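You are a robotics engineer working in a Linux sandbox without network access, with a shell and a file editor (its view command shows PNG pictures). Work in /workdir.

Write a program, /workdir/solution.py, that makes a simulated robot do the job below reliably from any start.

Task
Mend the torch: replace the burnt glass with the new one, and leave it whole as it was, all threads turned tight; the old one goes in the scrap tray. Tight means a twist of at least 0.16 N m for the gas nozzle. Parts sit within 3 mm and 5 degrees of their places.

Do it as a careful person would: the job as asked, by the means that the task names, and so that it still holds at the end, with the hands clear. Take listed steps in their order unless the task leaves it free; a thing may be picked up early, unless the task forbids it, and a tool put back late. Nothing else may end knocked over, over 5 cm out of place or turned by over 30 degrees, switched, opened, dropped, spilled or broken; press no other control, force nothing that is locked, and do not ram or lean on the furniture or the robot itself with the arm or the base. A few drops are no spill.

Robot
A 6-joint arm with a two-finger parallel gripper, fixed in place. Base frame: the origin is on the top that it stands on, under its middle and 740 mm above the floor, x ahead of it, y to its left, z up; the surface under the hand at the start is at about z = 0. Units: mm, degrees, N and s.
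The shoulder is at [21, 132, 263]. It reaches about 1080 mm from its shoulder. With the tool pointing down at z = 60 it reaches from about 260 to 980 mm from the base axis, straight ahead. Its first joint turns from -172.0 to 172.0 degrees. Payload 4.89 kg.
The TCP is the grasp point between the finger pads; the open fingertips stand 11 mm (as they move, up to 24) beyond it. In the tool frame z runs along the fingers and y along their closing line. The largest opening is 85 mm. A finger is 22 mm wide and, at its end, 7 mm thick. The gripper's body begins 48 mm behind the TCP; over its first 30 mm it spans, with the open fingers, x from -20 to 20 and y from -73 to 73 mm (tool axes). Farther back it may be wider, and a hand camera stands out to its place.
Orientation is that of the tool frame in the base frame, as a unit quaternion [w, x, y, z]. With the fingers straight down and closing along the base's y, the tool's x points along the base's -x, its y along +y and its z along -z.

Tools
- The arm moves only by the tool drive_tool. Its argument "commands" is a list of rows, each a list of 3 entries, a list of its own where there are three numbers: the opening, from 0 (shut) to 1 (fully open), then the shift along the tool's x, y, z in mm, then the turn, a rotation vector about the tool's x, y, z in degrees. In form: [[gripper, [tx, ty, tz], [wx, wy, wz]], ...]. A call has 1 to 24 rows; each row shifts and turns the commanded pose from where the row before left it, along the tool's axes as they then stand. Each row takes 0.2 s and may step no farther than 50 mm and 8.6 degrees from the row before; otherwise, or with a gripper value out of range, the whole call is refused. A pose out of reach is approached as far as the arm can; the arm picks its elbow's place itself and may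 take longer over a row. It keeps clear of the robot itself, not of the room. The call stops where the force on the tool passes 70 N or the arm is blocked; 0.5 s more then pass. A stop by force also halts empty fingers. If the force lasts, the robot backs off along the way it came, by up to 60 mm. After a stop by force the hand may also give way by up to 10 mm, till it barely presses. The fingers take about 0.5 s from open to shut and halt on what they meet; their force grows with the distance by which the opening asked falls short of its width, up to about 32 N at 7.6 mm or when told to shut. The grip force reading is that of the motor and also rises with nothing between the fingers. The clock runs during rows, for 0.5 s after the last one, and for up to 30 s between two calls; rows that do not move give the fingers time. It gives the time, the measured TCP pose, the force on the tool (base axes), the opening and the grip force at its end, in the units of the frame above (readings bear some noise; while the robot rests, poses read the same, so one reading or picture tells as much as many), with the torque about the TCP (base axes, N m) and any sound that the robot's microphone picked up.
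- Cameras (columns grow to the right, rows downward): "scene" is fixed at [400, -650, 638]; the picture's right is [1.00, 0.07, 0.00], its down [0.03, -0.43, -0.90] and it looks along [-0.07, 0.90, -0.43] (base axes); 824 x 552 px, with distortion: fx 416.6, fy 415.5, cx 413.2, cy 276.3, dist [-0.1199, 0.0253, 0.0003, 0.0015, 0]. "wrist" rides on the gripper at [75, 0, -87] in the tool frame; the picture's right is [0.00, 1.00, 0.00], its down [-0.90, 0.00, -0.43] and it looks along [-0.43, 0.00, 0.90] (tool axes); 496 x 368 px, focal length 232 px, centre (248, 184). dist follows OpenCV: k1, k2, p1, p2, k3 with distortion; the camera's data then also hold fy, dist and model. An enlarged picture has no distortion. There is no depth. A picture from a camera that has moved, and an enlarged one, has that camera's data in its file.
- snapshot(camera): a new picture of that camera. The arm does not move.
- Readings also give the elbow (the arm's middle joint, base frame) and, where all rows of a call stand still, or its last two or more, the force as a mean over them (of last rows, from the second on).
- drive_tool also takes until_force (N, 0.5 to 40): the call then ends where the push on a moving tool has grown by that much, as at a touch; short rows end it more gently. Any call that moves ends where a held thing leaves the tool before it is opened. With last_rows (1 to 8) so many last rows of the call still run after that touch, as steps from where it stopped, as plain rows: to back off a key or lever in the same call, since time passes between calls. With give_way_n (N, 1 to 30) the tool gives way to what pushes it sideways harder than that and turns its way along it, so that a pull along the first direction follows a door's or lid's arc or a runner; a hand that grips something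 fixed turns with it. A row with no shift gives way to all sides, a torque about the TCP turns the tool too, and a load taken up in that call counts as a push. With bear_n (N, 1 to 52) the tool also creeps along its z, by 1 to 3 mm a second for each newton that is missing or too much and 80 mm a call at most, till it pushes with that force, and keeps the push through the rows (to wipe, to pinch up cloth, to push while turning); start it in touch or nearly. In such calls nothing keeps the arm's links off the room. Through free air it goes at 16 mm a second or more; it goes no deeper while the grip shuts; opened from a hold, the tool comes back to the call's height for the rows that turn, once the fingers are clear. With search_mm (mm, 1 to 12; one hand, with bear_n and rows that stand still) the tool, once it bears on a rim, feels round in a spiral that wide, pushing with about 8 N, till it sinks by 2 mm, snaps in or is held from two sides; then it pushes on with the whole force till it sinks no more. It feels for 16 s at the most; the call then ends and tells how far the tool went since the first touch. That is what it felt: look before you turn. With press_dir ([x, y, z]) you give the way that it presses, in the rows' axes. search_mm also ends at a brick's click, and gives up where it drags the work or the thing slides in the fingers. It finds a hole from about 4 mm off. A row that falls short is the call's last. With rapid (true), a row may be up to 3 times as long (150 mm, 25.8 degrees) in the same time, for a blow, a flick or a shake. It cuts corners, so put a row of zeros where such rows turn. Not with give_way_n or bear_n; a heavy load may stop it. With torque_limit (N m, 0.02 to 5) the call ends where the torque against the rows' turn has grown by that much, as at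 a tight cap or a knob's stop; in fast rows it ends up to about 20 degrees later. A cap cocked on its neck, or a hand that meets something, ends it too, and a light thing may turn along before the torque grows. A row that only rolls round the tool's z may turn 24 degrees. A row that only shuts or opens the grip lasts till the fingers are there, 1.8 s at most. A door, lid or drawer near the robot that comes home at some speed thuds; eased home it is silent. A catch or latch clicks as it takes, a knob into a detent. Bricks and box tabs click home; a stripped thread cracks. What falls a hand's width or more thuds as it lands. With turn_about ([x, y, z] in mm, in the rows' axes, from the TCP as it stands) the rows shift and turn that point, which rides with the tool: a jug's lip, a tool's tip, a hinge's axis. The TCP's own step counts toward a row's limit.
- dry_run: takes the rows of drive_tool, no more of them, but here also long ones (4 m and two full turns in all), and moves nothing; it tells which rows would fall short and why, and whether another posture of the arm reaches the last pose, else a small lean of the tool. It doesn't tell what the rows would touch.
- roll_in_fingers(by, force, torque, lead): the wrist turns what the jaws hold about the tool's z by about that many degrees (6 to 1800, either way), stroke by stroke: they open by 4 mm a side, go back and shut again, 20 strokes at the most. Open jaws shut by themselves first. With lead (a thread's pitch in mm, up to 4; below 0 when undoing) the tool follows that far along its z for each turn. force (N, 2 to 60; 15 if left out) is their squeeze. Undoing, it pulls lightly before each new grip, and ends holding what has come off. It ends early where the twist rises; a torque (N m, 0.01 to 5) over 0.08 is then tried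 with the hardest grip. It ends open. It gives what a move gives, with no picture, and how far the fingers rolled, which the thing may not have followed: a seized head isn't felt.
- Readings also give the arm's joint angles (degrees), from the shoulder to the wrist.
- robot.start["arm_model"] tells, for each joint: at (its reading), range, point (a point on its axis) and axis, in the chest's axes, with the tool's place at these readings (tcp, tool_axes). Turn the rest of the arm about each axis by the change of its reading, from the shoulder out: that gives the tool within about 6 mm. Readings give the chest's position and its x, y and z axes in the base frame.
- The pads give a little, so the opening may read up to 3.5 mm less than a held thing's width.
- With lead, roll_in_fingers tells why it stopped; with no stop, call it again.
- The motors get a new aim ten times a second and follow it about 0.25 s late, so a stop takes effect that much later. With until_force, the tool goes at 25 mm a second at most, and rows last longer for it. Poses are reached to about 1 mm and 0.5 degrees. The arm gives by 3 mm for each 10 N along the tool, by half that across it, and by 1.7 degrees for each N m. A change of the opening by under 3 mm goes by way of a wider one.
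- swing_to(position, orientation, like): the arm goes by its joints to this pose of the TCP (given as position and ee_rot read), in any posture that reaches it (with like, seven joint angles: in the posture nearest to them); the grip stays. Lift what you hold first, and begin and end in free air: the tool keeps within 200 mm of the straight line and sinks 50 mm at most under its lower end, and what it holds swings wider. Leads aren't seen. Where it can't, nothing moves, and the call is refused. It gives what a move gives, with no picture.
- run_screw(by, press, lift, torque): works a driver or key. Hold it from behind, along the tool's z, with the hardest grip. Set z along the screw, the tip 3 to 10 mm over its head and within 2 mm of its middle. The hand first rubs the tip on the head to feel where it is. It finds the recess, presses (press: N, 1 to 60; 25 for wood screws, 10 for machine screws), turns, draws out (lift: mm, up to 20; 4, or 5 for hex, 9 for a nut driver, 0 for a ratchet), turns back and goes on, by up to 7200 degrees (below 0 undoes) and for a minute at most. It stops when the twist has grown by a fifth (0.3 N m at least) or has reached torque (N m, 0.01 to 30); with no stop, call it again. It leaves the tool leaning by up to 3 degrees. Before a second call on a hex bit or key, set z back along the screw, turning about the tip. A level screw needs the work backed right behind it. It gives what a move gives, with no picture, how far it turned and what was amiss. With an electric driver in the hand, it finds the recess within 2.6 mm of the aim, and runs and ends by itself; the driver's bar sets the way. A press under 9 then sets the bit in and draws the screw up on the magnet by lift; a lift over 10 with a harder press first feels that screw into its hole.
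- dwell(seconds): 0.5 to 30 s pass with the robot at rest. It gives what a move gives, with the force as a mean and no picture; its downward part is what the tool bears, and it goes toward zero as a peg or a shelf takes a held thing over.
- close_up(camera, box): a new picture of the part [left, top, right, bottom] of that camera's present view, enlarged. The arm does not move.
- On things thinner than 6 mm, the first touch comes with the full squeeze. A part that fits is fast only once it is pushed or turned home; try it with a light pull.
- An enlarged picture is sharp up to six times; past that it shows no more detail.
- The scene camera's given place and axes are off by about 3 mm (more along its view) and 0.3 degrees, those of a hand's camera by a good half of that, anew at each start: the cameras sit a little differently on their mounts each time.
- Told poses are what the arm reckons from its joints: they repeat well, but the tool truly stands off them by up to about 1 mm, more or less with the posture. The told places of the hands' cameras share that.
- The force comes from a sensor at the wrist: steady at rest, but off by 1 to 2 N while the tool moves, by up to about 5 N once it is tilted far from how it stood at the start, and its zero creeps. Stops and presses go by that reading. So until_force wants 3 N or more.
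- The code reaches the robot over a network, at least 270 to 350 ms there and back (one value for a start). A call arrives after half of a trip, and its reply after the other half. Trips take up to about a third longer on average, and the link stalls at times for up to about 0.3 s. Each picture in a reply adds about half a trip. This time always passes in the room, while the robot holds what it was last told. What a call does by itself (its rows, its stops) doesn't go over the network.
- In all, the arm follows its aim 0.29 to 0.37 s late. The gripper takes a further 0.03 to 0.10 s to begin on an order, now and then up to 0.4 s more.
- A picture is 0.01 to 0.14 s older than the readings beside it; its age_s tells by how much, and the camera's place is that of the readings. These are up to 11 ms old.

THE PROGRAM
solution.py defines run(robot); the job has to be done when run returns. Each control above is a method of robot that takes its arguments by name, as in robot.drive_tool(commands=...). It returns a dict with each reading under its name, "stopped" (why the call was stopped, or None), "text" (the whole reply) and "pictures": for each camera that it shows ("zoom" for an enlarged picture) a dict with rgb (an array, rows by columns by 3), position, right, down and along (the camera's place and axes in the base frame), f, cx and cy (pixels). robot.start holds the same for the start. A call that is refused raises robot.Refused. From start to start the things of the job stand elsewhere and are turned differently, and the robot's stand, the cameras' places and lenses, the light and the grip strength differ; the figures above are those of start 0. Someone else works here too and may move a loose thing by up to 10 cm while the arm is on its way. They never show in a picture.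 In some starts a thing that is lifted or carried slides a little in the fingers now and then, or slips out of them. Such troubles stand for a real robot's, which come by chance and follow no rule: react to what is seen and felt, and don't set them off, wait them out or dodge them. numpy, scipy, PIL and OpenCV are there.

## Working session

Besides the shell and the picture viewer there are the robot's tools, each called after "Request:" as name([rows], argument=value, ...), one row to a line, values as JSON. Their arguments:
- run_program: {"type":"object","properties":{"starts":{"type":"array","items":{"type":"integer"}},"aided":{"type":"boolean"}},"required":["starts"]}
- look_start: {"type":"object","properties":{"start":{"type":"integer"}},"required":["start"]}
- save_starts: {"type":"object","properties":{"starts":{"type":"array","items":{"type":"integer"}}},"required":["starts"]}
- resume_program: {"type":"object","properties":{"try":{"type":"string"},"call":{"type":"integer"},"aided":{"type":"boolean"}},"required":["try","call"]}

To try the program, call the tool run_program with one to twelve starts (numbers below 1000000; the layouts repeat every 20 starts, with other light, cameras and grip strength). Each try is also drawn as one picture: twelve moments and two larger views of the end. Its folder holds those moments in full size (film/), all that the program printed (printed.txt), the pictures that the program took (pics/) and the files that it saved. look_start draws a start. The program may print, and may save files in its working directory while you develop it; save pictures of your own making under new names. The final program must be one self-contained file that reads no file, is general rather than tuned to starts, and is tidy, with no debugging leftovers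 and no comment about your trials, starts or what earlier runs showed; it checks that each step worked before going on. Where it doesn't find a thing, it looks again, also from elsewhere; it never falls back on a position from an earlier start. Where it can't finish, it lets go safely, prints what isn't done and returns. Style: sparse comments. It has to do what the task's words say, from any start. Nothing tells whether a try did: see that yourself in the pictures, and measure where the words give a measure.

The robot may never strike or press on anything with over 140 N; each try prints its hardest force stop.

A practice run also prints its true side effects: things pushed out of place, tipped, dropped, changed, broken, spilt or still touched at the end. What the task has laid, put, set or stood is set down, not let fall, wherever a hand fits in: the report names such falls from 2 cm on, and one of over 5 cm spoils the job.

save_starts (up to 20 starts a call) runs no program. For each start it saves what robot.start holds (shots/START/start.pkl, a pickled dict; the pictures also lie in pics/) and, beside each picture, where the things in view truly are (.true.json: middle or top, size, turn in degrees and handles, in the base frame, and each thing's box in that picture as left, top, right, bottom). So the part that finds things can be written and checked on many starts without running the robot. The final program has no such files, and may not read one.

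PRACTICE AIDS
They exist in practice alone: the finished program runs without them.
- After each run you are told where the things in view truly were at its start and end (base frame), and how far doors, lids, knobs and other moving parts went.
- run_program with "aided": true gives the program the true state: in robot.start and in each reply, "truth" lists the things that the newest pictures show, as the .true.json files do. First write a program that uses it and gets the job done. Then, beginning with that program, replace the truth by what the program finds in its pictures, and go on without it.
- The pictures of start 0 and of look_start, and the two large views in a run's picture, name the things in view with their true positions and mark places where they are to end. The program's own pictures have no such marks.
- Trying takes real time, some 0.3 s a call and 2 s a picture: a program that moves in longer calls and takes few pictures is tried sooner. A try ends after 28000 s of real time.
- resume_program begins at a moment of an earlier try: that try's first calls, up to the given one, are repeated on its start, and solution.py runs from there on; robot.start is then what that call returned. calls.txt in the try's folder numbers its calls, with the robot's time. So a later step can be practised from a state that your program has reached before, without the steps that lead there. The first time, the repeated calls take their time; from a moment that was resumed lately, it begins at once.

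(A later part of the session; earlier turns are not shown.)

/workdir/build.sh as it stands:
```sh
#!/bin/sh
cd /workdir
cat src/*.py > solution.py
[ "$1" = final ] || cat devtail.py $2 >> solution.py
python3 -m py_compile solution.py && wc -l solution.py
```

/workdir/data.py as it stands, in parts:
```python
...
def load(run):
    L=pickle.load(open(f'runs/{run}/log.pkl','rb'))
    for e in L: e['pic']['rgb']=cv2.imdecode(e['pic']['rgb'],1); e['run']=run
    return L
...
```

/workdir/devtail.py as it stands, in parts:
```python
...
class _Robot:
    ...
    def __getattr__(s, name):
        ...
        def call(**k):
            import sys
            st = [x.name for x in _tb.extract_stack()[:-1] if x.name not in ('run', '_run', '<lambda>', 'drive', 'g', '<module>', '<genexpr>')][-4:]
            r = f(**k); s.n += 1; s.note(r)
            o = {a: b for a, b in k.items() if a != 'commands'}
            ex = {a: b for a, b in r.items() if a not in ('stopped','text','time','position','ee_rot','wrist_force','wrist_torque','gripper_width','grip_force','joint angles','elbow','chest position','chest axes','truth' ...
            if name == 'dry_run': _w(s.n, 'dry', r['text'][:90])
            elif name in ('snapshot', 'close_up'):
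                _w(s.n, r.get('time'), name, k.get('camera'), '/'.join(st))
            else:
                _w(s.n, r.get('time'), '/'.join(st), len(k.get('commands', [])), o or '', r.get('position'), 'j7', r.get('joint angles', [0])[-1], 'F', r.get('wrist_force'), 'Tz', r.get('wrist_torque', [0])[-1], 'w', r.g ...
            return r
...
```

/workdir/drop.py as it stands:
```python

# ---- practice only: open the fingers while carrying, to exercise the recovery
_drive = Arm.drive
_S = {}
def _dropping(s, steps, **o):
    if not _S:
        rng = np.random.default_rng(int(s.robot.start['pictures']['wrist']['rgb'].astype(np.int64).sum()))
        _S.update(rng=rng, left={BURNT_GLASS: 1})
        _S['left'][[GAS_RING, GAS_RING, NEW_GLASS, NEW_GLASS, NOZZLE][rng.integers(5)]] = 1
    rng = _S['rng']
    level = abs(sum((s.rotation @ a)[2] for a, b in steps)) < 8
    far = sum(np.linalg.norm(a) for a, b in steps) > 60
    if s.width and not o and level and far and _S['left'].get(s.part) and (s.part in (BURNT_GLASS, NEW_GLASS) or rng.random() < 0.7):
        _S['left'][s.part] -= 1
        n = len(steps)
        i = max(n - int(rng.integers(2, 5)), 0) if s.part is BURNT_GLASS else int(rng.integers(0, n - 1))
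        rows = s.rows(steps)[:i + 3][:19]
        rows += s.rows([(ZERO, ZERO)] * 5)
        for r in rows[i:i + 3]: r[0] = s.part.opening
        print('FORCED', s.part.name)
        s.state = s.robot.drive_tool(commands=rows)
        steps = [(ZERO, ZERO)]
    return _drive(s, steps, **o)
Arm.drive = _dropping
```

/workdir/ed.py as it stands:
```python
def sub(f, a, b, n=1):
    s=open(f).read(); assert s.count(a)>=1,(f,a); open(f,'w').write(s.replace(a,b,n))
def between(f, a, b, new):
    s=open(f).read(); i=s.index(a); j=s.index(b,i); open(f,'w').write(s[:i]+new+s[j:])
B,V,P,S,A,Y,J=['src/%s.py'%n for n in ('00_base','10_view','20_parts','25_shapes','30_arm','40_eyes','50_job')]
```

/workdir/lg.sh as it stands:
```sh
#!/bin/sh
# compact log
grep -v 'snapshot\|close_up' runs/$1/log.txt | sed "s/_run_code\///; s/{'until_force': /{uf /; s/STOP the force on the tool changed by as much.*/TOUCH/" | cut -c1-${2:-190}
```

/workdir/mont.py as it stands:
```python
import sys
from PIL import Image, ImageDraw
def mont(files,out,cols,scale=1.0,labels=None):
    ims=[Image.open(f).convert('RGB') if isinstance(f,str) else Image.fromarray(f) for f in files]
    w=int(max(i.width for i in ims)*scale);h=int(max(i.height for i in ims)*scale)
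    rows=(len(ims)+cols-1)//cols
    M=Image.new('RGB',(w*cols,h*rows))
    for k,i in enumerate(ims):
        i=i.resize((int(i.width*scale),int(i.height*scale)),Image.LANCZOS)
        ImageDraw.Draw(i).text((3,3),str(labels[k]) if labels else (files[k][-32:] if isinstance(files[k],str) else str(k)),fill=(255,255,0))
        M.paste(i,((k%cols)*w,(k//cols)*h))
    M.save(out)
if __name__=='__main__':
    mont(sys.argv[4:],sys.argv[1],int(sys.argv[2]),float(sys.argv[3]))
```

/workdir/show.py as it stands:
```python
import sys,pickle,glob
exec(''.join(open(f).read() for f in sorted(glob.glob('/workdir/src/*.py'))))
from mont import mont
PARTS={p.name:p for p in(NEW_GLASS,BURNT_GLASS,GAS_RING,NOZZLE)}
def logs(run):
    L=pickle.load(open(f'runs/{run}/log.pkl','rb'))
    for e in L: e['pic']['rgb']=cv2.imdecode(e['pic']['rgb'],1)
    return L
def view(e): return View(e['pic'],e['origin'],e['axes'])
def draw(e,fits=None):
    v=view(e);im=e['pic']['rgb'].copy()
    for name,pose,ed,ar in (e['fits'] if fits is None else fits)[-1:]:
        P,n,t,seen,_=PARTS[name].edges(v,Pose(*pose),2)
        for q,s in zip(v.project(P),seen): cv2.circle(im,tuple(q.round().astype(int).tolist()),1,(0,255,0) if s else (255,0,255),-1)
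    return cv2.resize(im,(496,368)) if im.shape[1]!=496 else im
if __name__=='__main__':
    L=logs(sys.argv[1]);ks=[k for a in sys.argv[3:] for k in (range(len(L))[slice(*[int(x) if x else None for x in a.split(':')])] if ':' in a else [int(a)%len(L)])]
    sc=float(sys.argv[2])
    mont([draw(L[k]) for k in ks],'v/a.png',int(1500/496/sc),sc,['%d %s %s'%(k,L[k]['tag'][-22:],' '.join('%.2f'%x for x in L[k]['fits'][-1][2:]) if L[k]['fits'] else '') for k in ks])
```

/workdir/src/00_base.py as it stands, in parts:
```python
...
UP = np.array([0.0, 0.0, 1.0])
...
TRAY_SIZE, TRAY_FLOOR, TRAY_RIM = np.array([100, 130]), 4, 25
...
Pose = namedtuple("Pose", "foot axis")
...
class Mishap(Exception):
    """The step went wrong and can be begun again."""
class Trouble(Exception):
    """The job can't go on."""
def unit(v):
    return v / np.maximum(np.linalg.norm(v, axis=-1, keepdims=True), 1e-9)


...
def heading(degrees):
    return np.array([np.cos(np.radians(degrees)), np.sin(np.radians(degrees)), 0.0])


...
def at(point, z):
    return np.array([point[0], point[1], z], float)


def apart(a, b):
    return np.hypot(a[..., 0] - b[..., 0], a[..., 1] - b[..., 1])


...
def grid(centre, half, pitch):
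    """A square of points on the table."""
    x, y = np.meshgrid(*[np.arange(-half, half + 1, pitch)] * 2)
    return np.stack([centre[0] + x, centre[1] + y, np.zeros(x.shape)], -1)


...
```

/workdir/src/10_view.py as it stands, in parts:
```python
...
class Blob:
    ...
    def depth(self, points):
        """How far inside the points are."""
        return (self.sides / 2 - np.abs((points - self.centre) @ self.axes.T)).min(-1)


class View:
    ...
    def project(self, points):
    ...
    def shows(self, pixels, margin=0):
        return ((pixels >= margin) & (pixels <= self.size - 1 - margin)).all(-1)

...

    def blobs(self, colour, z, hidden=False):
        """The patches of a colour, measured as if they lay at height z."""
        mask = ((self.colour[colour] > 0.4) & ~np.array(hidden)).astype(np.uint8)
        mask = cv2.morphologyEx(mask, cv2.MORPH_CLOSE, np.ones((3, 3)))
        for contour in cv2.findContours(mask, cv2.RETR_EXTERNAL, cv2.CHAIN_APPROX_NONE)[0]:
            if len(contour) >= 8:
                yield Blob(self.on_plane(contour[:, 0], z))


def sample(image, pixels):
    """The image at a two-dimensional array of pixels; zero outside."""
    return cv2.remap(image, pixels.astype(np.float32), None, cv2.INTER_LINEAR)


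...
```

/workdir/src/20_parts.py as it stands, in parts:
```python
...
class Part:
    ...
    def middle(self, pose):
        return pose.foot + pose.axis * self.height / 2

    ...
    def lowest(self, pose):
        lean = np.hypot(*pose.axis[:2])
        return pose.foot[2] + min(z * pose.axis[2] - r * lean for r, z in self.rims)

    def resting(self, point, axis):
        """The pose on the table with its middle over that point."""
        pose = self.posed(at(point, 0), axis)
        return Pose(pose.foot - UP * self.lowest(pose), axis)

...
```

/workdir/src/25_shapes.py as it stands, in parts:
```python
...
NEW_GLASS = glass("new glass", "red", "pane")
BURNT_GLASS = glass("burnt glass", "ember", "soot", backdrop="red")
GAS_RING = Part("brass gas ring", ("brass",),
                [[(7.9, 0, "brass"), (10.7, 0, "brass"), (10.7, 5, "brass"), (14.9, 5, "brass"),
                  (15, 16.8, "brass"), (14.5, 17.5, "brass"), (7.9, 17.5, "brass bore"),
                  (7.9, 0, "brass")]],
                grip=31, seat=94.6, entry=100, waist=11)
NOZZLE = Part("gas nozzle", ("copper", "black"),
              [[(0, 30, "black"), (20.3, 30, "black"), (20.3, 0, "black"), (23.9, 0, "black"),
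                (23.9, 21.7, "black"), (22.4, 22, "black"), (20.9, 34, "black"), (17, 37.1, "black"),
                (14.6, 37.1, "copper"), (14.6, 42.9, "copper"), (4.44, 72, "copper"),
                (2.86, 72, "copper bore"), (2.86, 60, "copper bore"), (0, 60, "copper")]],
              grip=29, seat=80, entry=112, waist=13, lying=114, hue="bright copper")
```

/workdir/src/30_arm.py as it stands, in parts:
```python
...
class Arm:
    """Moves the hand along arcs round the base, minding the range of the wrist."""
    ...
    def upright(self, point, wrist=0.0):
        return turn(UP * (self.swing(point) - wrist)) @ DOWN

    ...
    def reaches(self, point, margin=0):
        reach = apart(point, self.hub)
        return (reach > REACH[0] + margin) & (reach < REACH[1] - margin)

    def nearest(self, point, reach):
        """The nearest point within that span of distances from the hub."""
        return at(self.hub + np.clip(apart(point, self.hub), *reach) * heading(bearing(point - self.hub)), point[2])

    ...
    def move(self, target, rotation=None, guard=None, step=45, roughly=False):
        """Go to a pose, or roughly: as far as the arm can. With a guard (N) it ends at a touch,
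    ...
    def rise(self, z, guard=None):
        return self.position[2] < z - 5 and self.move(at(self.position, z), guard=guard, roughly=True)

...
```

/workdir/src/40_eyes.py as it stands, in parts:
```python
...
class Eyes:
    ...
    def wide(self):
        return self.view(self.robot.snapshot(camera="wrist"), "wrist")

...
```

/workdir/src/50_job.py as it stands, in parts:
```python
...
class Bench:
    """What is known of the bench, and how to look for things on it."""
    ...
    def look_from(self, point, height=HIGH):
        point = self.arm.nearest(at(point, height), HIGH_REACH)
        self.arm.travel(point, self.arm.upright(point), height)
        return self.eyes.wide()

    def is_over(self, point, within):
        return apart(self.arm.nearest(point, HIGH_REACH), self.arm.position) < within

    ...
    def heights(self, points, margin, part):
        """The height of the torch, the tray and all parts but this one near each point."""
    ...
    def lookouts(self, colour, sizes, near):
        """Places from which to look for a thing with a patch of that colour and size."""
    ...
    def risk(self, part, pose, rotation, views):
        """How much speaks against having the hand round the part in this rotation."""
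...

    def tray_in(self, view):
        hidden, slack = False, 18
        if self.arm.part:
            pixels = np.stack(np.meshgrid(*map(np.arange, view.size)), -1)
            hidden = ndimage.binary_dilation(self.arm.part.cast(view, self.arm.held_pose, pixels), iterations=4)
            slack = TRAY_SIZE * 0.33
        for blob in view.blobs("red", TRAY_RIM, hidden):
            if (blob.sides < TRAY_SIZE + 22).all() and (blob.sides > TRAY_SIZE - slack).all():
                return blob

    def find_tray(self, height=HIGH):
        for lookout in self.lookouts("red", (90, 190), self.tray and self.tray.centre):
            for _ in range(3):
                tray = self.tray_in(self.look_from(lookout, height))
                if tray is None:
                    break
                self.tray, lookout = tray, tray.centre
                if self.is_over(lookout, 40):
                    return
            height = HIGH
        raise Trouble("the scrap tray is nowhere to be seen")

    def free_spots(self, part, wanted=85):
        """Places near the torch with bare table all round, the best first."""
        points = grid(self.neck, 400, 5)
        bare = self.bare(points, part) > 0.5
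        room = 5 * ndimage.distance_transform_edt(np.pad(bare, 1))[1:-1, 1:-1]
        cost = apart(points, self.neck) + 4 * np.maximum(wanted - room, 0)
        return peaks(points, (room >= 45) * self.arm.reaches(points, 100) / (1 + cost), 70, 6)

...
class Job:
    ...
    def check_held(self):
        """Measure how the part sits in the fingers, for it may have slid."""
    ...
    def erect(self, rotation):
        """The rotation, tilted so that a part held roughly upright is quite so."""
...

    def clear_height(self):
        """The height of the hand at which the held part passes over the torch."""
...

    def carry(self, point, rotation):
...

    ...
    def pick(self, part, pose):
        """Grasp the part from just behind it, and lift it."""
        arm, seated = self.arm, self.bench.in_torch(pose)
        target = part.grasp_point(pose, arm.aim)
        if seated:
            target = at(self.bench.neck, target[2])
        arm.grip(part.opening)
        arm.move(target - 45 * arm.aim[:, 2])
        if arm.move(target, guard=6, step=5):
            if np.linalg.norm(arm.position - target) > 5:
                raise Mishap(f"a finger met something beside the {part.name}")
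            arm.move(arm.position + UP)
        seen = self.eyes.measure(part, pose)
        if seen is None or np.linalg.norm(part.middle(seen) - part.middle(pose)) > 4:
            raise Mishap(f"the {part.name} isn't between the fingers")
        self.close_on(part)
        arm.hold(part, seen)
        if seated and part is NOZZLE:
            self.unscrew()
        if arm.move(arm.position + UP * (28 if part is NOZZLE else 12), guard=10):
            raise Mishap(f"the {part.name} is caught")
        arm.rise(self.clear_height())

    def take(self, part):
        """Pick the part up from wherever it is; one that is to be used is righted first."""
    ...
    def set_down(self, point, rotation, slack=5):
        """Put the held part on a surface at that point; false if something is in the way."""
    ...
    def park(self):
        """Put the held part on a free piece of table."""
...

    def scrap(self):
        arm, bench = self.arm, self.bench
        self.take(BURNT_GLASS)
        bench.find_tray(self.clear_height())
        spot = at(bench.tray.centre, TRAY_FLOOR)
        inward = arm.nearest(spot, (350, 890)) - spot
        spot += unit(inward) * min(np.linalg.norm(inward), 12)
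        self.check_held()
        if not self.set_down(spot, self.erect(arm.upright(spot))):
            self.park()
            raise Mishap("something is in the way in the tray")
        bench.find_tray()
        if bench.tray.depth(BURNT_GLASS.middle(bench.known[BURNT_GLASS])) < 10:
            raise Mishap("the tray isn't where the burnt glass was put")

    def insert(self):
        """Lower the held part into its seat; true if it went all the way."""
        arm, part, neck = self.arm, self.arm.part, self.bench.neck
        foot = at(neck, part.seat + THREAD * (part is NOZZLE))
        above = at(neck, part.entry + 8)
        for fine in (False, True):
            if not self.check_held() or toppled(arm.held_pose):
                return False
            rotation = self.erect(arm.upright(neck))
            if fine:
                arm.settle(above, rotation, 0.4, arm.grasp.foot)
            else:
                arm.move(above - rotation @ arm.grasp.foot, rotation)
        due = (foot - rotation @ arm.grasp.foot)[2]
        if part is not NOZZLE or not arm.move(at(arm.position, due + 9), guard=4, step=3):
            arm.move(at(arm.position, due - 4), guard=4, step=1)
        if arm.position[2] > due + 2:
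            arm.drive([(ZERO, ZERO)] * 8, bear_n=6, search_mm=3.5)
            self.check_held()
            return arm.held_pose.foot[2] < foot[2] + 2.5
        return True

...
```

```bash
cd /workdir && python3 - <<'EOF'
from ed import *
between(J, '    def tray_in(self, view):', '    def free_spots', '''    def tray_in(self, view):
        for blob in view.blobs("red", TRAY_RIM):
            if (np.abs(blob.sides - TRAY_SIZE) < 20).all():
                return blob

    def find_tray(self):
        for lookout in self.lookouts("red", (90, 190), self.tray and self.tray.centre):
            for _ in range(3):
                tray = self.tray_in(self.look_from(lookout))
                if tray is None:
                    break
                self.tray, lookout = tray, tray.centre
                if self.is_over(lookout, 40):
                    return
        raise Trouble("the scrap tray is nowhere to be seen")

    def beside_tray(self, part):
        """A free place from which to bring the part in low over the tray's rim."""
        def cost(point):
            low = sum(self.risk(part, Pose(at(p, TRAY_RIM), UP), self.arm.upright(p), self.overviews)
                      for p in np.linspace(point, self.tray.centre, 4))
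            high = self.tray.depth(np.linspace(self.arm.position, point, 20)).max()
            return low + max(high, -45) / 10 + apart(point, self.arm.position) / 100

        points = [self.tray.centre + 135 * heading(a) for a in range(0, 360, 10)]
        return min((point for point in points if self.arm.reaches(point, 70)), key=cost)

''')
between(J, '    def scrap(self):', '    def insert(self):', '''    def scrap(self):
        """Carry the burnt glass into the tray just above its rim, and set it down there."""
        arm, bench = self.arm, self.bench
        self.take(BURNT_GLASS)
        if bench.tray.depth(arm.position) < 0:
            beside = bench.beside_tray(BURNT_GLASS)
            self.carry(beside, arm.upright(beside))
            tray = bench.tray_in(self.eyes.wide())
            if tray and apart(tray.centre, bench.tray.centre) > 15:
                bench.tray = tray
        self.check_held()
        lift = TRAY_RIM + 14 + arm.doubt - BURNT_GLASS.lowest(arm.held_pose)
        if arm.move(arm.position + UP * lift, guard=6):
            raise Mishap("something is in the way beside the tray")
        spot = at(bench.tray.centre, TRAY_FLOOR)
        inward = arm.nearest(spot, (350, 890)) - spot
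        spot += unit(inward) * min(np.linalg.norm(inward), 12)
        placed = self.set_down(spot, self.erect(arm.upright(spot)))
        if not placed:
            self.park()
        bench.find_tray()
        if not placed or bench.tray.depth(BURNT_GLASS.middle(bench.known[BURNT_GLASS])) < 10:
            raise Mishap("the burnt glass isn't in the tray")

''')
sub(J, '''            raise Mishap(f"the {part.name} is caught")
        arm.rise(self.clear_height())
''', '''            raise Mishap(f"the {part.name} is caught")
''')
sub(V, '''    def blobs(self, colour, z, hidden=False):''', '''    def blobs(self, colour, z):''')
sub(V, '''((self.colour[colour] > 0.4) & ~np.array(hidden)).astype''', '''(self.colour[colour] > 0.4).astype''')
EOF
grep -n "tray_in\|find_tray" src/*.py; cat > t19.py <<'EOF'
from show import *
import glob
from PIL import Image
class R: pass
ims=[]
for run in sys.argv[1:]:
    L=logs(run); n=int(run.split('start')[1])
    st=pickle.load(open(f'shots/{n%20}/start.pkl','rb')); r=R(); r.start=st
    arm=Arm(r); b=Bench(arm,None)
    b.overviews=[view(e) for e in L if e['tag'].endswith('survey') or 'survey/wide' in e['tag']][:4]
    if len(b.overviews)<4: b.overviews=[view(e) for e in L[:14] if e['pic']['f']<240 and 'dist' not in e['pic']][1:5]
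    T=L[20]['truth']; b.neck=at(L[5]['truth']['gas nozzle']['centre'],0)
    b.lengthwise=max(map(heading,range(0,360,2)),key=b.torch_match)
    b.tray=next(t for t in (b.tray_in(view(e)) for e in L if 'find_tray' in e['tag']) if t)
    T=L[27]['truth']; b.known={p:p.resting(np.array(T[p.name]['centre']),UP) for p in (NOZZLE,GAS_RING)}
    arm.state=dict(st); arm.state['position']=at(b.neck,127)
    p=b.beside_tray(BURNT_GLASS)
    g=grid((b.neck+b.tray.centre)/2,400,3)
    im=np.median([np.where(v.shows(v.project(g))[...,None],sample(v.rgb,v.project(g)),np.nan) for v in b.overviews[:1]],0)
    ims_=[np.where((v.shows(v.project(g))&(v.colour['table'].shape[0]>0))[...,None],sample(v.rgb,v.project(g)),0) for v in b.overviews]
    im=np.max(ims_,0).astype(np.uint8).copy()
    px=lambda q:tuple(((q[:2]-g[0,0,:2])/3).round().astype(int).tolist())
    cv2.line(im,px(b.neck),px(p),(0,255,0),1); cv2.line(im,px(p),px(b.tray.centre),(255,255,0),2)
    for q in b.known.values(): cv2.circle(im,px(q.foot),7,(255,0,255),1)
    ims.append(im[::-1]); print(run,p[:2].round(),round(float(b.tray.depth(np.linspace(b.neck,p,20)).max())))
while len(ims)%5: ims.append(ims[0]*0)
Image.fromarray(np.vstack([np.hstack(ims[i:i+5]) for i in range(0,len(ims),5)])).save('v/a.png')
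EOF
python3 t19.py 021_start{20,21,22,23,25,26,28,31,32,33,34,56} 020_start{24,27,29,30,37,38,39,55}
```

```text
src/50_job.py:227:    def tray_in(self, view):
src/50_job.py:232:    def find_tray(self):
src/50_job.py:235:                tray = self.tray_in(self.look_from(lookout))
src/50_job.py:423:            tray = bench.tray_in(self.eyes.wide())
src/50_job.py:436:        bench.find_tray()
src/50_job.py:552:                 ("finding the scrap tray", self.bench.find_tray),
021_start20 [811. 179.] -63
021_start21 [659. 274.] -69
021_start22 [645. 124.] -42
021_start23 [716. 269.] -69
021_start25 [660. 232.] -53
021_start26 [645. 259.] -54
021_start28 [773. 323.] -67
021_start31 [ 449. -333.] -60
021_start32 [748. 338.] -49
021_start33 [ 769. -279.] -47
021_start34 [524.  84.] -49
021_start56 [669. 204.] -56
020_start24 [761. 348.] -57
020_start27 [611. 175.] -60
020_start29 [587. 337.] -69
020_start30 [724. 186.] -69
020_start37 [691. 282.] -66
020_start38 [781. 270.] -69
020_start39 [ 316. -435.] -69
020_start55 [ 181. -811.] -64
```

View /workdir/v/a.png

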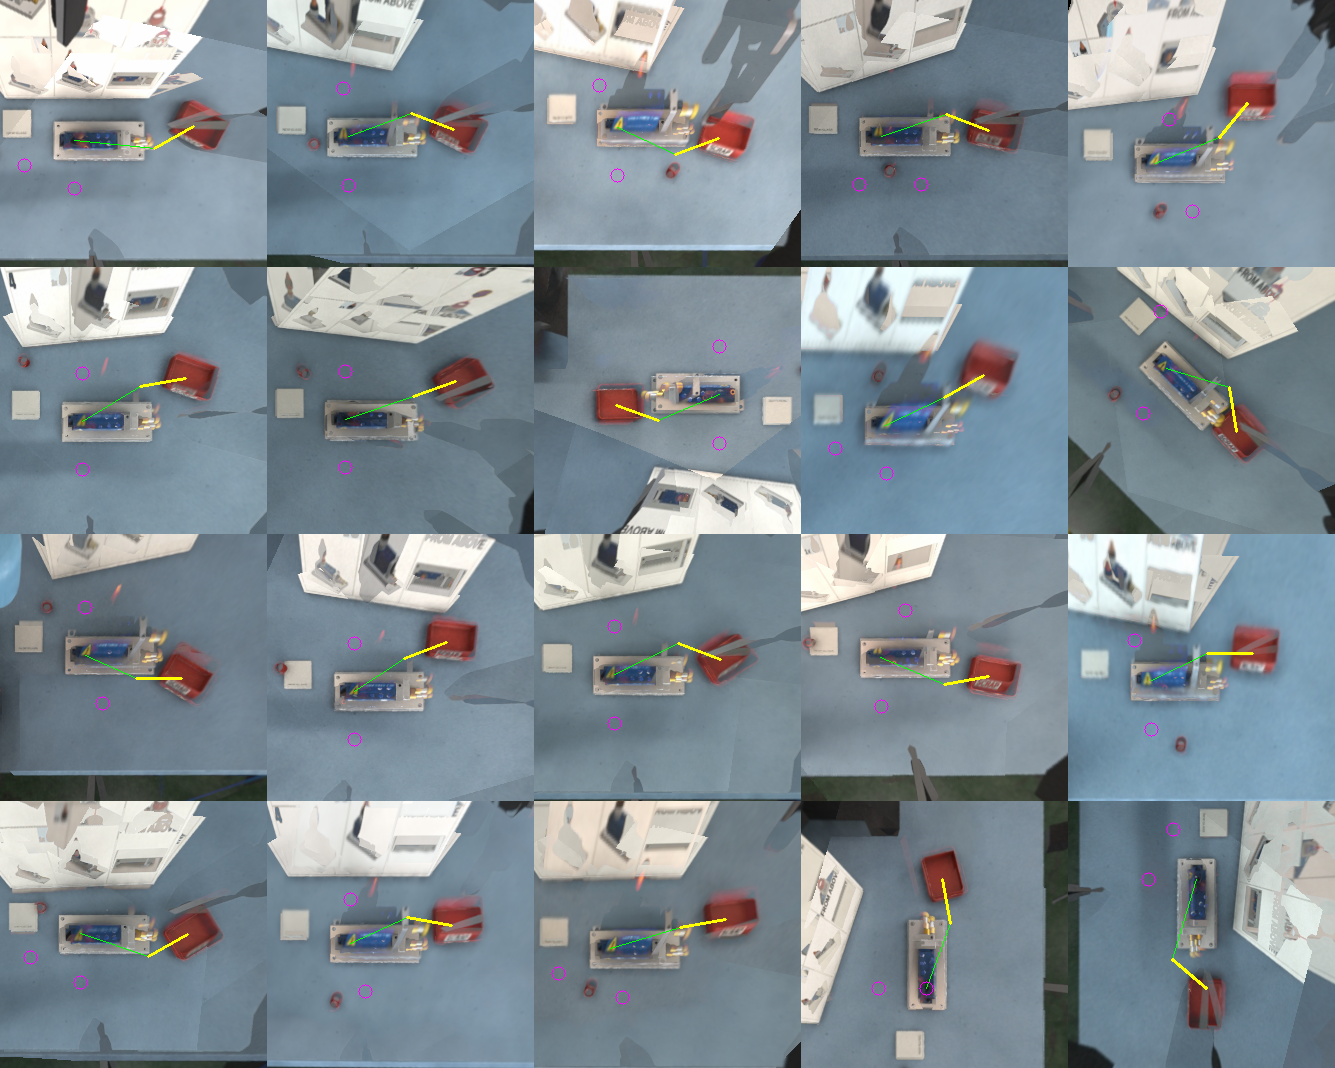

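```bash
cd /workdir && python3 - <<'EOF'
from ed import *
between(J, '''            low = sum(self.risk(part, Pose(at(p, TRAY_RIM)''', '''        points = [self.tray.centre + 135''', '''            high, low = np.linspace(self.arm.position, point, 20), np.linspace(point, self.tray.centre, 10)
            tight = sum(self.heights(low, margin, part).max() > TRAY_RIM for margin in range(25, 70, 5))
            risk = self.risk(part, Pose(point, UP), self.arm.upright(point), self.overviews)
            return risk + tight + max(self.tray.depth(high).max(), -45) / 10 + apart(point, high[0]) / 100

''')
EOF
python3 t19.py 021_start{20,21,22,23,25,26,28,31,32,33,34,56} 020_start{24,27,29,30,37,38,39,55} | awk '{printf "%s ", $NF}'; python3 -c "
from PIL import Image
im=Image.open('/workdir/v/a.png'); im.resize((1000,800)).save('/workdir/v/a.png')"
```

```text
-84 -49 -51 -67 -52 -54 -61 -45 -54 -42 -66 -56 -83 -45 -69 -39 -52 -68 -56 -44 
```

View /workdir/v/a.png

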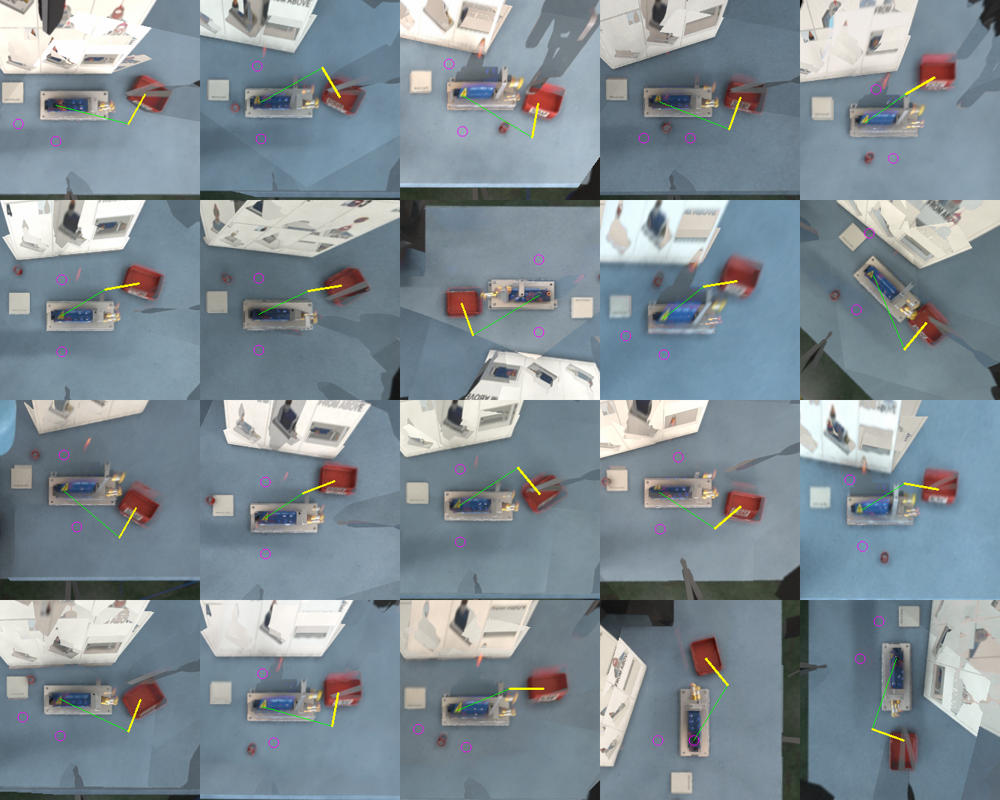

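```bash
cd /workdir && python3 - <<'EOF'
s=open('drop.py').read()
s=s.replace("left={BURNT_GLASS: 1})","left={BURNT_GLASS: int(rng.random() < 0.5)})")
s=s.replace("        _S['left'][[GAS_RING, GAS_RING, NEW_GLASS, NEW_GLASS, NOZZLE][rng.integers(5)]] = 1\n","        for p in (GAS_RING, NEW_GLASS, NOZZLE): _S['left'][p] = int(rng.random() < (0.35 if p is NOZZLE else 0.75))\n")
s=s.replace("(s.part in (BURNT_GLASS, NEW_GLASS) or rng.random() < 0.7)","(s.part is NEW_GLASS or rng.random() < 0.6)")
s=s.replace("i = max(n - int(rng.integers(2, 5)), 0) if s.part is BURNT_GLASS else int(rng.integers(0, n - 1))","i = int(rng.integers(0, n - 1))")
open('drop.py','w').write(s)
s=open('devtail.py').read()
s=s.replace("'<genexpr>')","'<genexpr>', '_dropping')")
open('devtail.py','w').write(s)
EOF
./build.sh dev drop.py
```

```text
1388 solution.py
```

Request:
run_program(starts=[54,57,58,59,60,62,63,65,71,73,75,76], aided=true)

```text
start 54: the program ran to its end; ended at 774 s after 431 calls; force stops 4, the hardest at 119 N; side effects: none; picture: runs/028_start54/film.png
truly, at the start (base frame, mm): new glass middle [257.0, 294.0, 9.0], turned -49.0 degrees; gas nozzle middle [370.0, 155.0, 116.0], turned 0.0 degrees; scrap top [660.0, 85.0, 4.0], turned -31.0 degrees; leaflet middle [456.0, 518.0, 133.0], turned 12.0 degrees
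truly, at the end (base frame, mm): gas nozzle middle [370.0, 155.0, 116.0], turned -45.0 degrees; burnt glass middle [660.0, 85.0, 13.0], turned -14.0 degrees; scrap top [660.0, 85.0, 4.0], turned -31.0 degrees; scrap tray middle [660.0, 85.0, 13.0], turned -31.0 degrees; leaflet middle [456.0, 518.0, 133.0], turned 12.0 degrees
FORCED burnt glass
While putting the burnt glass in the scrap tray: the burnt glass slipped out of the fingers.
While putting the burnt glass in the scrap tray: the hand met something.
While putting the burnt glass in the scrap tray: the hand met something.
While putting the burnt glass in the scrap tray: the hand met something.
While putting the burnt glass in the scrap tray: the hand met something.
The torch is mended.
calls 431 pics 223 real 1255

start 57: the program ran to its end; ended at 546 s after 287 calls; force stops 0; side effects: none; picture: runs/028_start57/film.png
truly, at the start (base frame, mm): new glass middle [471.0, 27.0, 9.0], turned 103.0 degrees; gas nozzle middle [520.0, 205.0, 116.0], turned 0.0 degrees; scrap top [823.0, 259.0, 4.0], turned 3.0 degrees; leaflet middle [542.0, 501.0, 133.0], turned 0.0 degrees
truly, at the end (base frame, mm): gas nozzle middle [520.0, 205.0, 116.0], turned -4.0 degrees; burnt glass middle [824.0, 260.0, 13.0], turned 0.0 degrees; scrap top [823.0, 259.0, 4.0], turned 3.0 degrees; leaflet middle [542.0, 501.0, 133.0], turned 0.0 degrees; scrap tray middle [823.0, 259.0, 13.0], turned 3.0 degrees
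FORCED brass gas ring
While taking off the gas ring: the brass gas ring slipped out of the fingers.
While taking off the gas ring: the brass gas ring slipped out of the fingers.
FORCED new glass
While fitting the new glass: the new glass slipped out of the fingers.
While screwing the gas nozzle tight: the gas nozzle slipped out of the fingers.
The torch is mended.
calls 287 pics 75 real 898

start 58: the program ran to its end; ended at 597 s after 291 calls; force stops 0; side effects: none; picture: runs/028_start58/film.png
truly, at the start (base frame, mm): new glass middle [505.0, 80.0, 9.0], turned -111.0 degrees; gas nozzle middle [570.0, 205.0, 116.0], turned 0.0 degrees; scrap top [915.0, 294.0, 4.0], turned 7.0 degrees
truly, at the end (base frame, mm): gas nozzle middle [570.0, 205.0, 116.0], turned 33.0 degrees; burnt glass middle [903.0, 290.0, 13.0], turned -6.0 degrees; scrap top [915.0, 294.0, 4.0], turned 7.0 degrees; leaflet middle [569.0, 514.0, 133.0], turned 1.0 degrees
FORCED brass gas ring
While taking off the gas ring: the brass gas ring slipped out of the fingers.
While fitting the new glass: the new glass isn't between the fingers.
FORCED new glass
While fitting the new glass: the new glass slipped out of the fingers.
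The torch is mended.
calls 291 pics 78 real 949

start 59: the program ran to its end; ended at 465 s after 231 calls; force stops 0; side effects: none; picture: runs/028_start59/film.png
truly, at the start (base frame, mm): new glass middle [181.0, -888.0, 9.0], turned 41.0 degrees; gas nozzle middle [245.0, -630.0, 116.0], turned 90.0 degrees; scrap top [292.0, -303.0, 4.0], turned 104.0 degrees; leaflet middle [-102.0, -505.0, 133.0], turned 72.0 degrees
truly, at the end (base frame, mm): gas nozzle middle [245.0, -630.0, 116.0], turned 121.0 degrees; leaflet middle [-102.0, -505.0, 133.0], turned 72.0 degrees
FORCED new glass
While fitting the new glass: the new glass slipped out of the fingers.
The torch is mended.
calls 231 pics 64 real 780

start 60: the program ran to its end; ended at 589 s after 312 calls; force stops 0; side effects: none; picture: runs/028_start60/film.png
truly, at the start (base frame, mm): new glass middle [322.0, 162.0, 9.0], turned -28.0 degrees; gas nozzle middle [570.0, 205.0, 116.0], turned 0.0 degrees; scrap top [928.0, 248.0, 4.0], turned -28.0 degrees
truly, at the end (base frame, mm): gas nozzle middle [570.0, 205.0, 116.0], turned 29.0 degrees; burnt glass middle [917.0, 244.0, 13.0], turned -1.0 degrees; scrap top [928.0, 248.0, 4.0], turned -28.0 degrees; leaflet middle [577.0, 426.0, 133.0], turned 0.0 degrees
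FORCED brass gas ring
While taking off the gas ring: the brass gas ring slipped out of the fingers.
FORCED new glass
While fitting the new glass: the new glass slipped out of the fingers.
The torch is mended.
calls 312 pics 85 real 946

start 62: the program ran to its end; ended at 625 s after 324 calls; force stops 0; side effects: none; picture: runs/028_start62/film.png
truly, at the start (base frame, mm): new glass middle [625.0, 66.0, 9.0], turned -172.0 degrees; gas nozzle middle [470.0, 205.0, 116.0], turned 0.0 degrees; scrap top [774.0, 171.0, 4.0], turned -17.0 degrees
truly, at the end (base frame, mm): gas nozzle middle [470.0, 205.0, 116.0], turned 73.0 degrees; burnt glass middle [774.0, 170.0, 13.0], turned 24.0 degrees; scrap top [774.0, 171.0, 4.0], turned -17.0 degrees; leaflet middle [372.0, 504.0, 133.0], turned -12.0 degrees; scrap tray middle [774.0, 171.0, 13.0], turned -17.0 degrees
FORCED burnt glass
While putting the burnt glass in the scrap tray: the burnt glass slipped out of the fingers.
FORCED new glass
While fitting the new glass: the new glass slipped out of the fingers.
FORCED gas nozzle
While screwing the gas nozzle tight: the gas nozzle slipped out of the fingers.
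The torch is mended.
calls 324 pics 82 real 988

start 63: the program ran to its end; ended at 569 s after 295 calls; force stops 0; side effects: none; picture: runs/028_start63/film.png
truly, at the start (base frame, mm): new glass middle [545.0, 105.0, 9.0], turned 9.0 degrees; gas nozzle middle [520.0, 205.0, 116.0], turned 0.0 degrees; scrap top [844.0, 222.0, 4.0], turned -13.0 degrees; leaflet middle [508.0, 490.0, 133.0], turned 18.0 degrees
truly, at the end (base frame, mm): gas nozzle middle [520.0, 205.0, 116.0], turned 23.0 degrees; burnt glass middle [844.0, 223.0, 13.0], turned -3.0 degrees; scrap top [844.0, 222.0, 4.0], turned -13.0 degrees; leaflet middle [508.0, 490.0, 133.0], turned 18.0 degrees
FORCED brass gas ring
While taking off the gas ring: the brass gas ring slipped out of the fingers.
FORCED new glass
While fitting the new glass: the new glass slipped out of the fingers.
The torch is mended.
calls 295 pics 79 real 948

start 65: the program ran to its end; ended at 781 s after 401 calls; force stops 0; side effects: none; picture: runs/028_start65/film.png
truly, at the start (base frame, mm): new glass middle [484.0, 0.0, 9.0], turned -106.0 degrees; gas nozzle middle [470.0, 155.0, 116.0], turned 0.0 degrees; scrap top [746.0, 335.0, 4.0], turned 0.0 degrees
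truly, at the end (base frame, mm): gas nozzle middle [470.0, 155.0, 116.0], turned 64.0 degrees; burnt glass middle [747.0, 335.0, 13.0], turned 12.0 degrees; scrap top [746.0, 335.0, 4.0], turned 0.0 degrees; leaflet middle [370.0, 442.0, 133.0], turned 8.0 degrees
FORCED gas nozzle
While taking off the gas nozzle: the gas nozzle slipped out of the fingers.
FORCED brass gas ring
While taking off the gas ring: the brass gas ring slipped out of the fingers.
While taking off the gas ring: a finger met something beside the brass gas ring.
While taking off the gas ring: a finger met something beside the brass gas ring.
While taking off the gas ring: a finger met something beside the brass gas ring.
While taking off the gas ring: a finger met something beside the brass gas ring.
FORCED new glass
While fitting the new glass: the new glass slipped out of the fingers.
The torch is mended.
calls 401 pics 114 real 1139

start 71: the program ran to its end; ended at 682 s after 336 calls; force stops 0; side effects: none; picture: runs/028_start71/film.png
truly, at the start (base frame, mm): new glass middle [884.0, -181.0, 9.0], turned 162.0 degrees; gas nozzle middle [630.0, -255.0, 116.0], turned 180.0 degrees; scrap top [321.0, -288.0, 4.0], turned -179.0 degrees; scrap tray middle [321.0, -288.0, 13.0], turned -179.0 degrees
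truly, at the end (base frame, mm): gas nozzle middle [630.0, -255.0, 116.0], turned -33.0 degrees; burnt glass middle [321.0, -288.0, 13.0], turned 136.0 degrees; scrap top [321.0, -288.0, 4.0], turned -179.0 degrees; leaflet middle [632.0, -593.0, 133.0], turned 173.0 degrees; scrap tray middle [321.0, -288.0, 13.0], turned -179.0 degrees
FORCED burnt glass
While putting the burnt glass in the scrap tray: the burnt glass slipped out of the fingers.
FORCED new glass
While fitting the new glass: the new glass slipped out of the fingers.
While screwing the gas nozzle tight: the gas nozzle slipped out of the fingers.
The torch is mended.
calls 336 pics 96 real 1041

start 73: the program ran to its end; ended at 493 s after 259 calls; force stops 0; side effects: none; picture: runs/028_start73/film.png
truly, at the start (base frame, mm): new glass middle [428.0, -300.0, 9.0], turned 128.0 degrees; gas nozzle middle [583.0, -223.0, 116.0], turned -45.0 degrees; scrap top [794.0, -413.0, 4.0], turned -47.0 degrees; leaflet middle [661.0, 14.0, 133.0], turned -39.0 degrees
truly, at the end (base frame, mm): gas nozzle middle [583.0, -223.0, 116.0], turned -26.0 degrees; burnt glass middle [793.0, -413.0, 13.0], turned -51.0 degrees; scrap top [794.0, -413.0, 4.0], turned -47.0 degrees; leaflet middle [661.0, 14.0, 133.0], turned -39.0 degrees; scrap tray middle [794.0, -413.0, 13.0], turned -47.0 degrees
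FORCED brass gas ring
While taking off the gas ring: the brass gas ring slipped out of the fingers.
FORCED burnt glass
While putting the burnt glass in the scrap tray: the burnt glass slipped out of the fingers.
The torch is mended.
calls 259 pics 72 real 853

start 75: the program ran to its end; ended at 530 s after 265 calls; force stops 0; side effects: none; picture: runs/028_start75/film.png
truly, at the start (base frame, mm): new glass middle [278.0, -259.0, 9.0], turned 49.0 degrees; gas nozzle middle [255.0, -570.0, 116.0], turned -90.0 degrees; scrap top [278.0, -924.0, 4.0], turned -91.0 degrees; swab carton middle [640.0, -80.0, 23.0], turned -83.0 degrees; leaflet middle [480.0, -515.0, 133.0], turned -95.0 degrees
truly, at the end (base frame, mm): gas nozzle middle [255.0, -570.0, 116.0], turned -72.0 degrees; burnt glass middle [276.0, -920.0, 13.0], turned -91.0 degrees; scrap top [278.0, -924.0, 4.0], turned -91.0 degrees; leaflet middle [480.0, -515.0, 133.0], turned -95.0 degrees
FORCED brass gas ring
While taking off the gas ring: the brass gas ring slipped out of the fingers.
FORCED new glass
While fitting the new glass: the new glass slipped out of the fingers.
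The torch is mended.
calls 265 pics 74 real 897

start 76: the program ran to its end; ended at 563 s after 279 calls; force stops 0; side effects: none; picture: runs/028_start76/film.png
truly, at the start (base frame, mm): new glass middle [305.0, 173.0, 12.0], turned -173.0 degrees; gas nozzle middle [520.0, 105.0, 116.0], turned 0.0 degrees; scrap top [796.0, 250.0, 4.0], turned -6.0 degrees; scrap tray middle [796.0, 250.0, 13.0], turned -6.0 degrees; leaflet middle [593.0, 464.0, 133.0], turned -9.0 degrees
truly, at the end (base frame, mm): gas nozzle middle [520.0, 105.0, 116.0], turned 32.0 degrees; burnt glass middle [796.0, 251.0, 13.0], turned 13.0 degrees; scrap top [796.0, 250.0, 4.0], turned -6.0 degrees; leaflet middle [593.0, 464.0, 133.0], turned -9.0 degrees; scrap tray middle [796.0, 250.0, 13.0], turned -6.0 degrees
FORCED brass gas ring
While taking off the gas ring: the brass gas ring slipped out of the fingers.
FORCED new glass
While fitting the new glass: the new glass slipped out of the fingers.
The torch is mended.
calls 279 pics 73 real 889
```

```bash
cd /workdir && ./lg.sh 028_start54 400 | sed "s/{'stopped in row[^}]*}//" | awk '/w 0.0/ && !p {p=1} p{print; n++} n>46{exit}' | cut -c1-175
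```

```text
93 180.8 scrap/carry/travel/move 17  [593.1, -29.7, 145.8] j7 -0.4 F [-0.4, 0.2, 0.3] Tz -0.03 w 0.0 {'heard': 'thud'} 
94 181.9 scrap/carry/travel/move 1  [593.1, -29.7, 145.8] j7 -0.4 F [-0.5, 0.2, 0.2] Tz -0.04 w 0.0  
95 183.4 attempt/free_hand/let_go/grip 2  [593.1, -29.7, 145.8] j7 -0.4 F [-0.6, 0.2, 0.3] Tz -0.01 w 46.2  
96 185.0 attempt/free_hand/rise/move 3  [593.7, -30.3, 199.5] j7 0.6 F [-0.4, -0.2, 0.0] Tz -0.01 w 46.2  
97 186.7 find/look_from/travel/move 4  [591.7, -29.0, 319.6] j7 0.1 F [-0.1, -0.3, 0.0] Tz -0.01 w 46.2  
    fit 27 burnt glass [547.94  34.4    4.39] lean 98.8 e 0.39 a 0.25 ([548.0, 34.0, 9.0], 0)
    fit 28 burnt glass [548.01  35.96  -0.93] lean 83.2 e 0.40 a 0.26 ([548.0, 34.0, 9.0], 0)
    fit 29 burnt glass [545.88  35.57  10.4 ] lean 76.0 e 0.31 a 0.28 ([548.0, 34.0, 9.0], 0)
    fit 30 burnt glass [667.   125.95  11.85] lean 85.4 e 0.31 a 0.56 ([548.0, 34.0, 9.0], 0)
    fit 31 burnt glass [648.31 128.85  17.15] lean 115.9 e 0.67 a 0.63 ([548.0, 34.0, 9.0], 0)
104 197.4 find/look_from/travel/move 5  [649.1, 129.3, 321.1] j7 0.2 F [-0.7, -0.4, 0.0] Tz 0.0 w 46.2  
    fit 33 burnt glass [656.28  69.23  10.53] lean 88.1 e 0.13 a 0.71 ([548.0, 34.0, 9.0], 0)
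    fit 34 burnt glass [663.39  74.65  13.11] lean 90.3 e 0.12 a 0.68 ([548.0, 34.0, 9.0], 0)
    fit 35 burnt glass [548.15  33.06   2.28] lean 101.6 e 0.33 a 0.33 ([548.0, 34.0, 9.0], 0)
    fit 36 burnt glass [544.78  26.82  14.07] lean 102.3 e 0.28 a 0.16 ([548.0, 34.0, 9.0], 0)
111 205.1 find/look_from/travel/move 4  [552.5, 41.5, 320.1] j7 -0.3 F [-0.2, 0.1, -0.1] Tz 0.0 w 46.2  
    fit 39 burnt glass [681.99 114.86  16.06] lean 92.6 e 0.31 a 0.64 ([548.0, 34.0, 9.0], 0)
    fit 40 burnt glass [692.46 108.91  14.34] lean 98.9 e 0.32 a 0.69 ([548.0, 34.0, 9.0], 0)
115 212.0 find/look_from/travel/move 12  [280.0, 334.3, 319.2] j7 0.2 F [-0.5, -0.2, 0.1] Tz -0.03 w 46.2  
    fit 42 burnt glass [256.75 294.92  10.42] lean 176.5 e 0.97 a 0.00 ([548.0, 34.0, 9.0], 0)
    fit 43 burnt glass [546.79  33.64   7.31] lean 1.1 e 0.88 a 0.74 ([548.0, 34.0, 9.0], 0)
119 219.1 find/look_from/travel/move 12  [545.8, 35.3, 317.9] j7 0.0 F [-0.6, 0.3, 0.0] Tz 0.01 w 46.2  
    fit 45 burnt glass [541.19  41.56  16.69] lean 89.4 e 0.33 a 0.13 ([548.0, 34.0, 9.0], 0)
    fit 46 burnt glass [712.13  94.46   7.54] lean 72.1 e 0.43 a 0.91 ([548.0, 34.0, 9.0], 0)
    fit 47 burnt glass [716.    89.75  19.45] lean 78.1 e 0.37 a 0.55 ([548.0, 34.0, 9.0], 0)
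124 226.5 find/look_from/travel/move 5  [712.3, 95.2, 320.8] j7 0.2 F [-0.4, -0.1, 0.2] Tz 0.0 w 46.2  
    fit 49 burnt glass [663.13  61.13  26.72] lean 90.5 e 0.12 a 0.67 ([548.0, 34.0, 9.0], 0)
    fit 50 burnt glass [658.08  66.94   9.  ] lean 0.0 e 0.00 a 0.00 ([548.0, 34.0, 9.0], 0)
    fit 51 burnt glass [539.56  36.19  20.5 ] lean 73.3 e 0.64 a 0.03 ([548.0, 34.0, 9.0], 0)
129 233.2 find/look_from/travel/move 9  [417.9, 178.1, 320.5] j7 -0.2 F [-0.1, 0.0, 0.1] Tz -0.02 w 46.2  
    fit 53 burnt glass [257.45 294.59  10.04] lean 0.2 e 0.97 a 0.00 ([548.0, 34.0, 9.0], 0)
    fit 54 burnt glass [547.19  33.34   7.86] lean 115.9 e 0.59 a 0.51 ([548.0, 34.0, 9.0], 0)
    fit 55 burnt glass [636.9   66.8   17.51] lean 90.3 e 0.33 a 0.01 ([548.0, 34.0, 9.0], 0)
    fit 56 burnt glass [652.75  43.8    7.66] lean 96.4 e 0.73 a 0.47 ([548.0, 34.0, 9.0], 0)
135 243.0 find/look_from/travel/move 3  [475.3, 239.8, 319.8] j7 0.0 F [-0.5, -0.5, 0.4] Tz -0.01 w 46.2  
    fit 58 burnt glass [547.5   35.02   8.83] lean 112.1 e 0.57 a 0.47 ([548.0, 34.0, 9.0], 0)
    fit 59 burnt glass [544.12  28.48  17.35] lean 89.8 e 0.41 a 0.26 ([548.0, 34.0, 9.0], 0)
    fit 60 burnt glass [711.4   75.24  18.05] lean 93.6 e 0.30 a 0.93 ([548.0, 34.0, 9.0], 0)
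    fit 61 burnt glass [713.41  84.87  21.66] lean 98.8 e 0.35 a 0.96 ([548.0, 34.0, 9.0], 0)
    fit 62 burnt glass [503.08 738.1   21.6 ] lean 108.2 e 0.74 a 0.96 ([548.0, 34.0, 9.0], 0)
142 256.1 find/look_from/travel/move 14  [529.4, 628.6, 321.0] j7 0.0 F [-0.7, -2.3, 1.2] Tz 0.1 w 46.2  STOP stopped in row 13: the force on the tool passed its limit at 70 N
143 261.0 find/look_from/travel/move 20  [586.5, -30.3, 322.3] j7 0.6 F [-0.2, 0.1, 0.1] Tz -0.03 w 46.2  
144 262.3 find/look_from/travel/move 2  [592.7, -29.3, 320.2] j7 -0.3 F [-0.4, -0.5, 0.5] Tz -0.04 w 46.2  
    fit 64 burnt glass [547.8   34.71  10.04] lean 0.6 e 0.93 a 0.65 ([548.0, 34.0, 9.0], 0)
147 266.1 find/look_from/travel/move 3  [548.2, 34.7, 319.9] j7 0.1 F [-0.2, -0.5, 0.1] Tz 0.01 w 46.2  
    fit 66 burnt glass [550.44  34.23  -6.66] lean 64.2 e 0.38 a 0.29 ([548.0, 34.0, 9.0], 0)
    fit 67 burnt glass [650.17 134.38  16.27] lean 94.7 e 0.32 a 0.58 ([548.0, 34.0, 9.0], 0)
```

```bash
cd /workdir && ./lg.sh 028_start65 400 | sed "s/{'stopped in row[^}]*}//" | grep "fit .*brass\|pick/move.*uf 6" | head -24 | cut -c1-150
```

```text
33 62.2 take_off/take/pick/move 10 {uf 6} [470.5, 154.8, 108.7] j7 0.0 F [-0.2, 0.2, 0.8] Tz -0.01 w 65.2  
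71 145.4 take_off/take/pick/move 9 {uf 6} [485.7, 58.8, 39.5] j7 -7.6 F [-0.2, 0.7, 0.8] Tz -0.01 w 65.2  
97 193.8 take_off/take/pick/move 10 {uf 6} [639.7, -4.7, 28.9] j7 -1.7 F [-0.1, -0.2, 0.2] Tz -0.01 w 64.8  
    fit 33 brass gas ring [470.23 155.25 103.13] lean 0.5 e 0.92 a 0.95 ([470.0, 155.0, 103.0], 0)
116 227.5 take_off/take/pick/move 10 {uf 6} [470.8, 154.6, 125.8] j7 -0.1 F [-0.7, -0.1, 0.6] Tz 0.0 w 47.2  
    fit 34 brass gas ring [470.39 155.01 102.73] lean 0.4 e 0.86 a 0.96 ([470.0, 155.0, 103.0], 0)
    fit 36 brass gas ring [411.4  323.88  13.68] lean 89.8 e 0.65 a 0.94 ([411.0, 324.0, 15.0], 90)
    fit 37 brass gas ring [419.48 378.38  15.93] lean 103.1 e 0.30 a 0.36 ([411.0, 324.0, 15.0], 90)
    fit 38 brass gas ring [572.57 407.42  21.87] lean 78.8 e 0.34 a 0.26 ([411.0, 324.0, 15.0], 90)
    fit 39 brass gas ring [415.47 379.02  14.84] lean 82.9 e 0.34 a 0.31 ([411.0, 324.0, 15.0], 90)
    fit 40 brass gas ring [581.78 411.98  13.4 ] lean 106.8 e 0.31 a 0.31 ([411.0, 324.0, 15.0], 90)
    fit 42 brass gas ring [411.36 324.41  13.31] lean 88.9 e 0.73 a 0.93 ([411.0, 324.0, 15.0], 90)
    fit 43 brass gas ring [411.12 324.03  14.41] lean 88.4 e 0.76 a 0.93 ([411.0, 324.0, 15.0], 90)
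    fit 43 brass gas ring [413.39 326.64  15.12] lean 108.1 e 0.38 a 0.94 ([411.0, 324.0, 15.0], 90)
141 270.7 take_off/take/pick/move 9 {uf 6} [412.9, 325.8, 52.5] j7 -20.9 F [-0.6, -0.3, -0.1] Tz -0.02 w 47.5  STOP stopped in row 7: the force on the
    fit 45 brass gas ring [410.14 325.81  11.98] lean 89.1 e 0.74 a 0.93 ([409.0, 325.0, 15.0], 90)
    fit 46 brass gas ring [407.88 327.19   9.73] lean 90.2 e 0.70 a 0.98 ([409.0, 325.0, 15.0], 90)
    fit 46 brass gas ring [409.76 324.61  16.23] lean 87.2 e 0.60 a 0.86 ([409.0, 325.0, 15.0], 90)
152 289.9 take_off/take/pick/move 10 {uf 6} [409.7, 327.9, 46.8] j7 -110.8 F [-0.2, -0.1, 0.1] Tz -0.01 w 47.5  STOP stopped in row 7: the force on th
    fit 48 brass gas ring [410.29 325.88  12.43] lean 89.1 e 0.74 a 0.93 ([409.0, 325.0, 15.0], 90)
    fit 49 brass gas ring [409.41 325.27  13.59] lean 90.1 e 0.58 a 0.96 ([409.0, 325.0, 15.0], 90)
    fit 49 brass gas ring [412.53 328.73  13.54] lean 89.9 e 0.35 a 0.91 ([409.0, 325.0, 15.0], 90)
163 313.1 take_off/take/pick/move 10 {uf 6} [411.4, 325.9, 32.7] j7 159.3 F [0.5, -1.1, 0.4] Tz -0.01 w 47.9  STOP stopped in row 10: the force on the
    fit 51 brass gas ring [410.12 325.8   11.49] lean 89.2 e 0.76 a 0.93 ([409.0, 325.0, 15.0], 90)
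```

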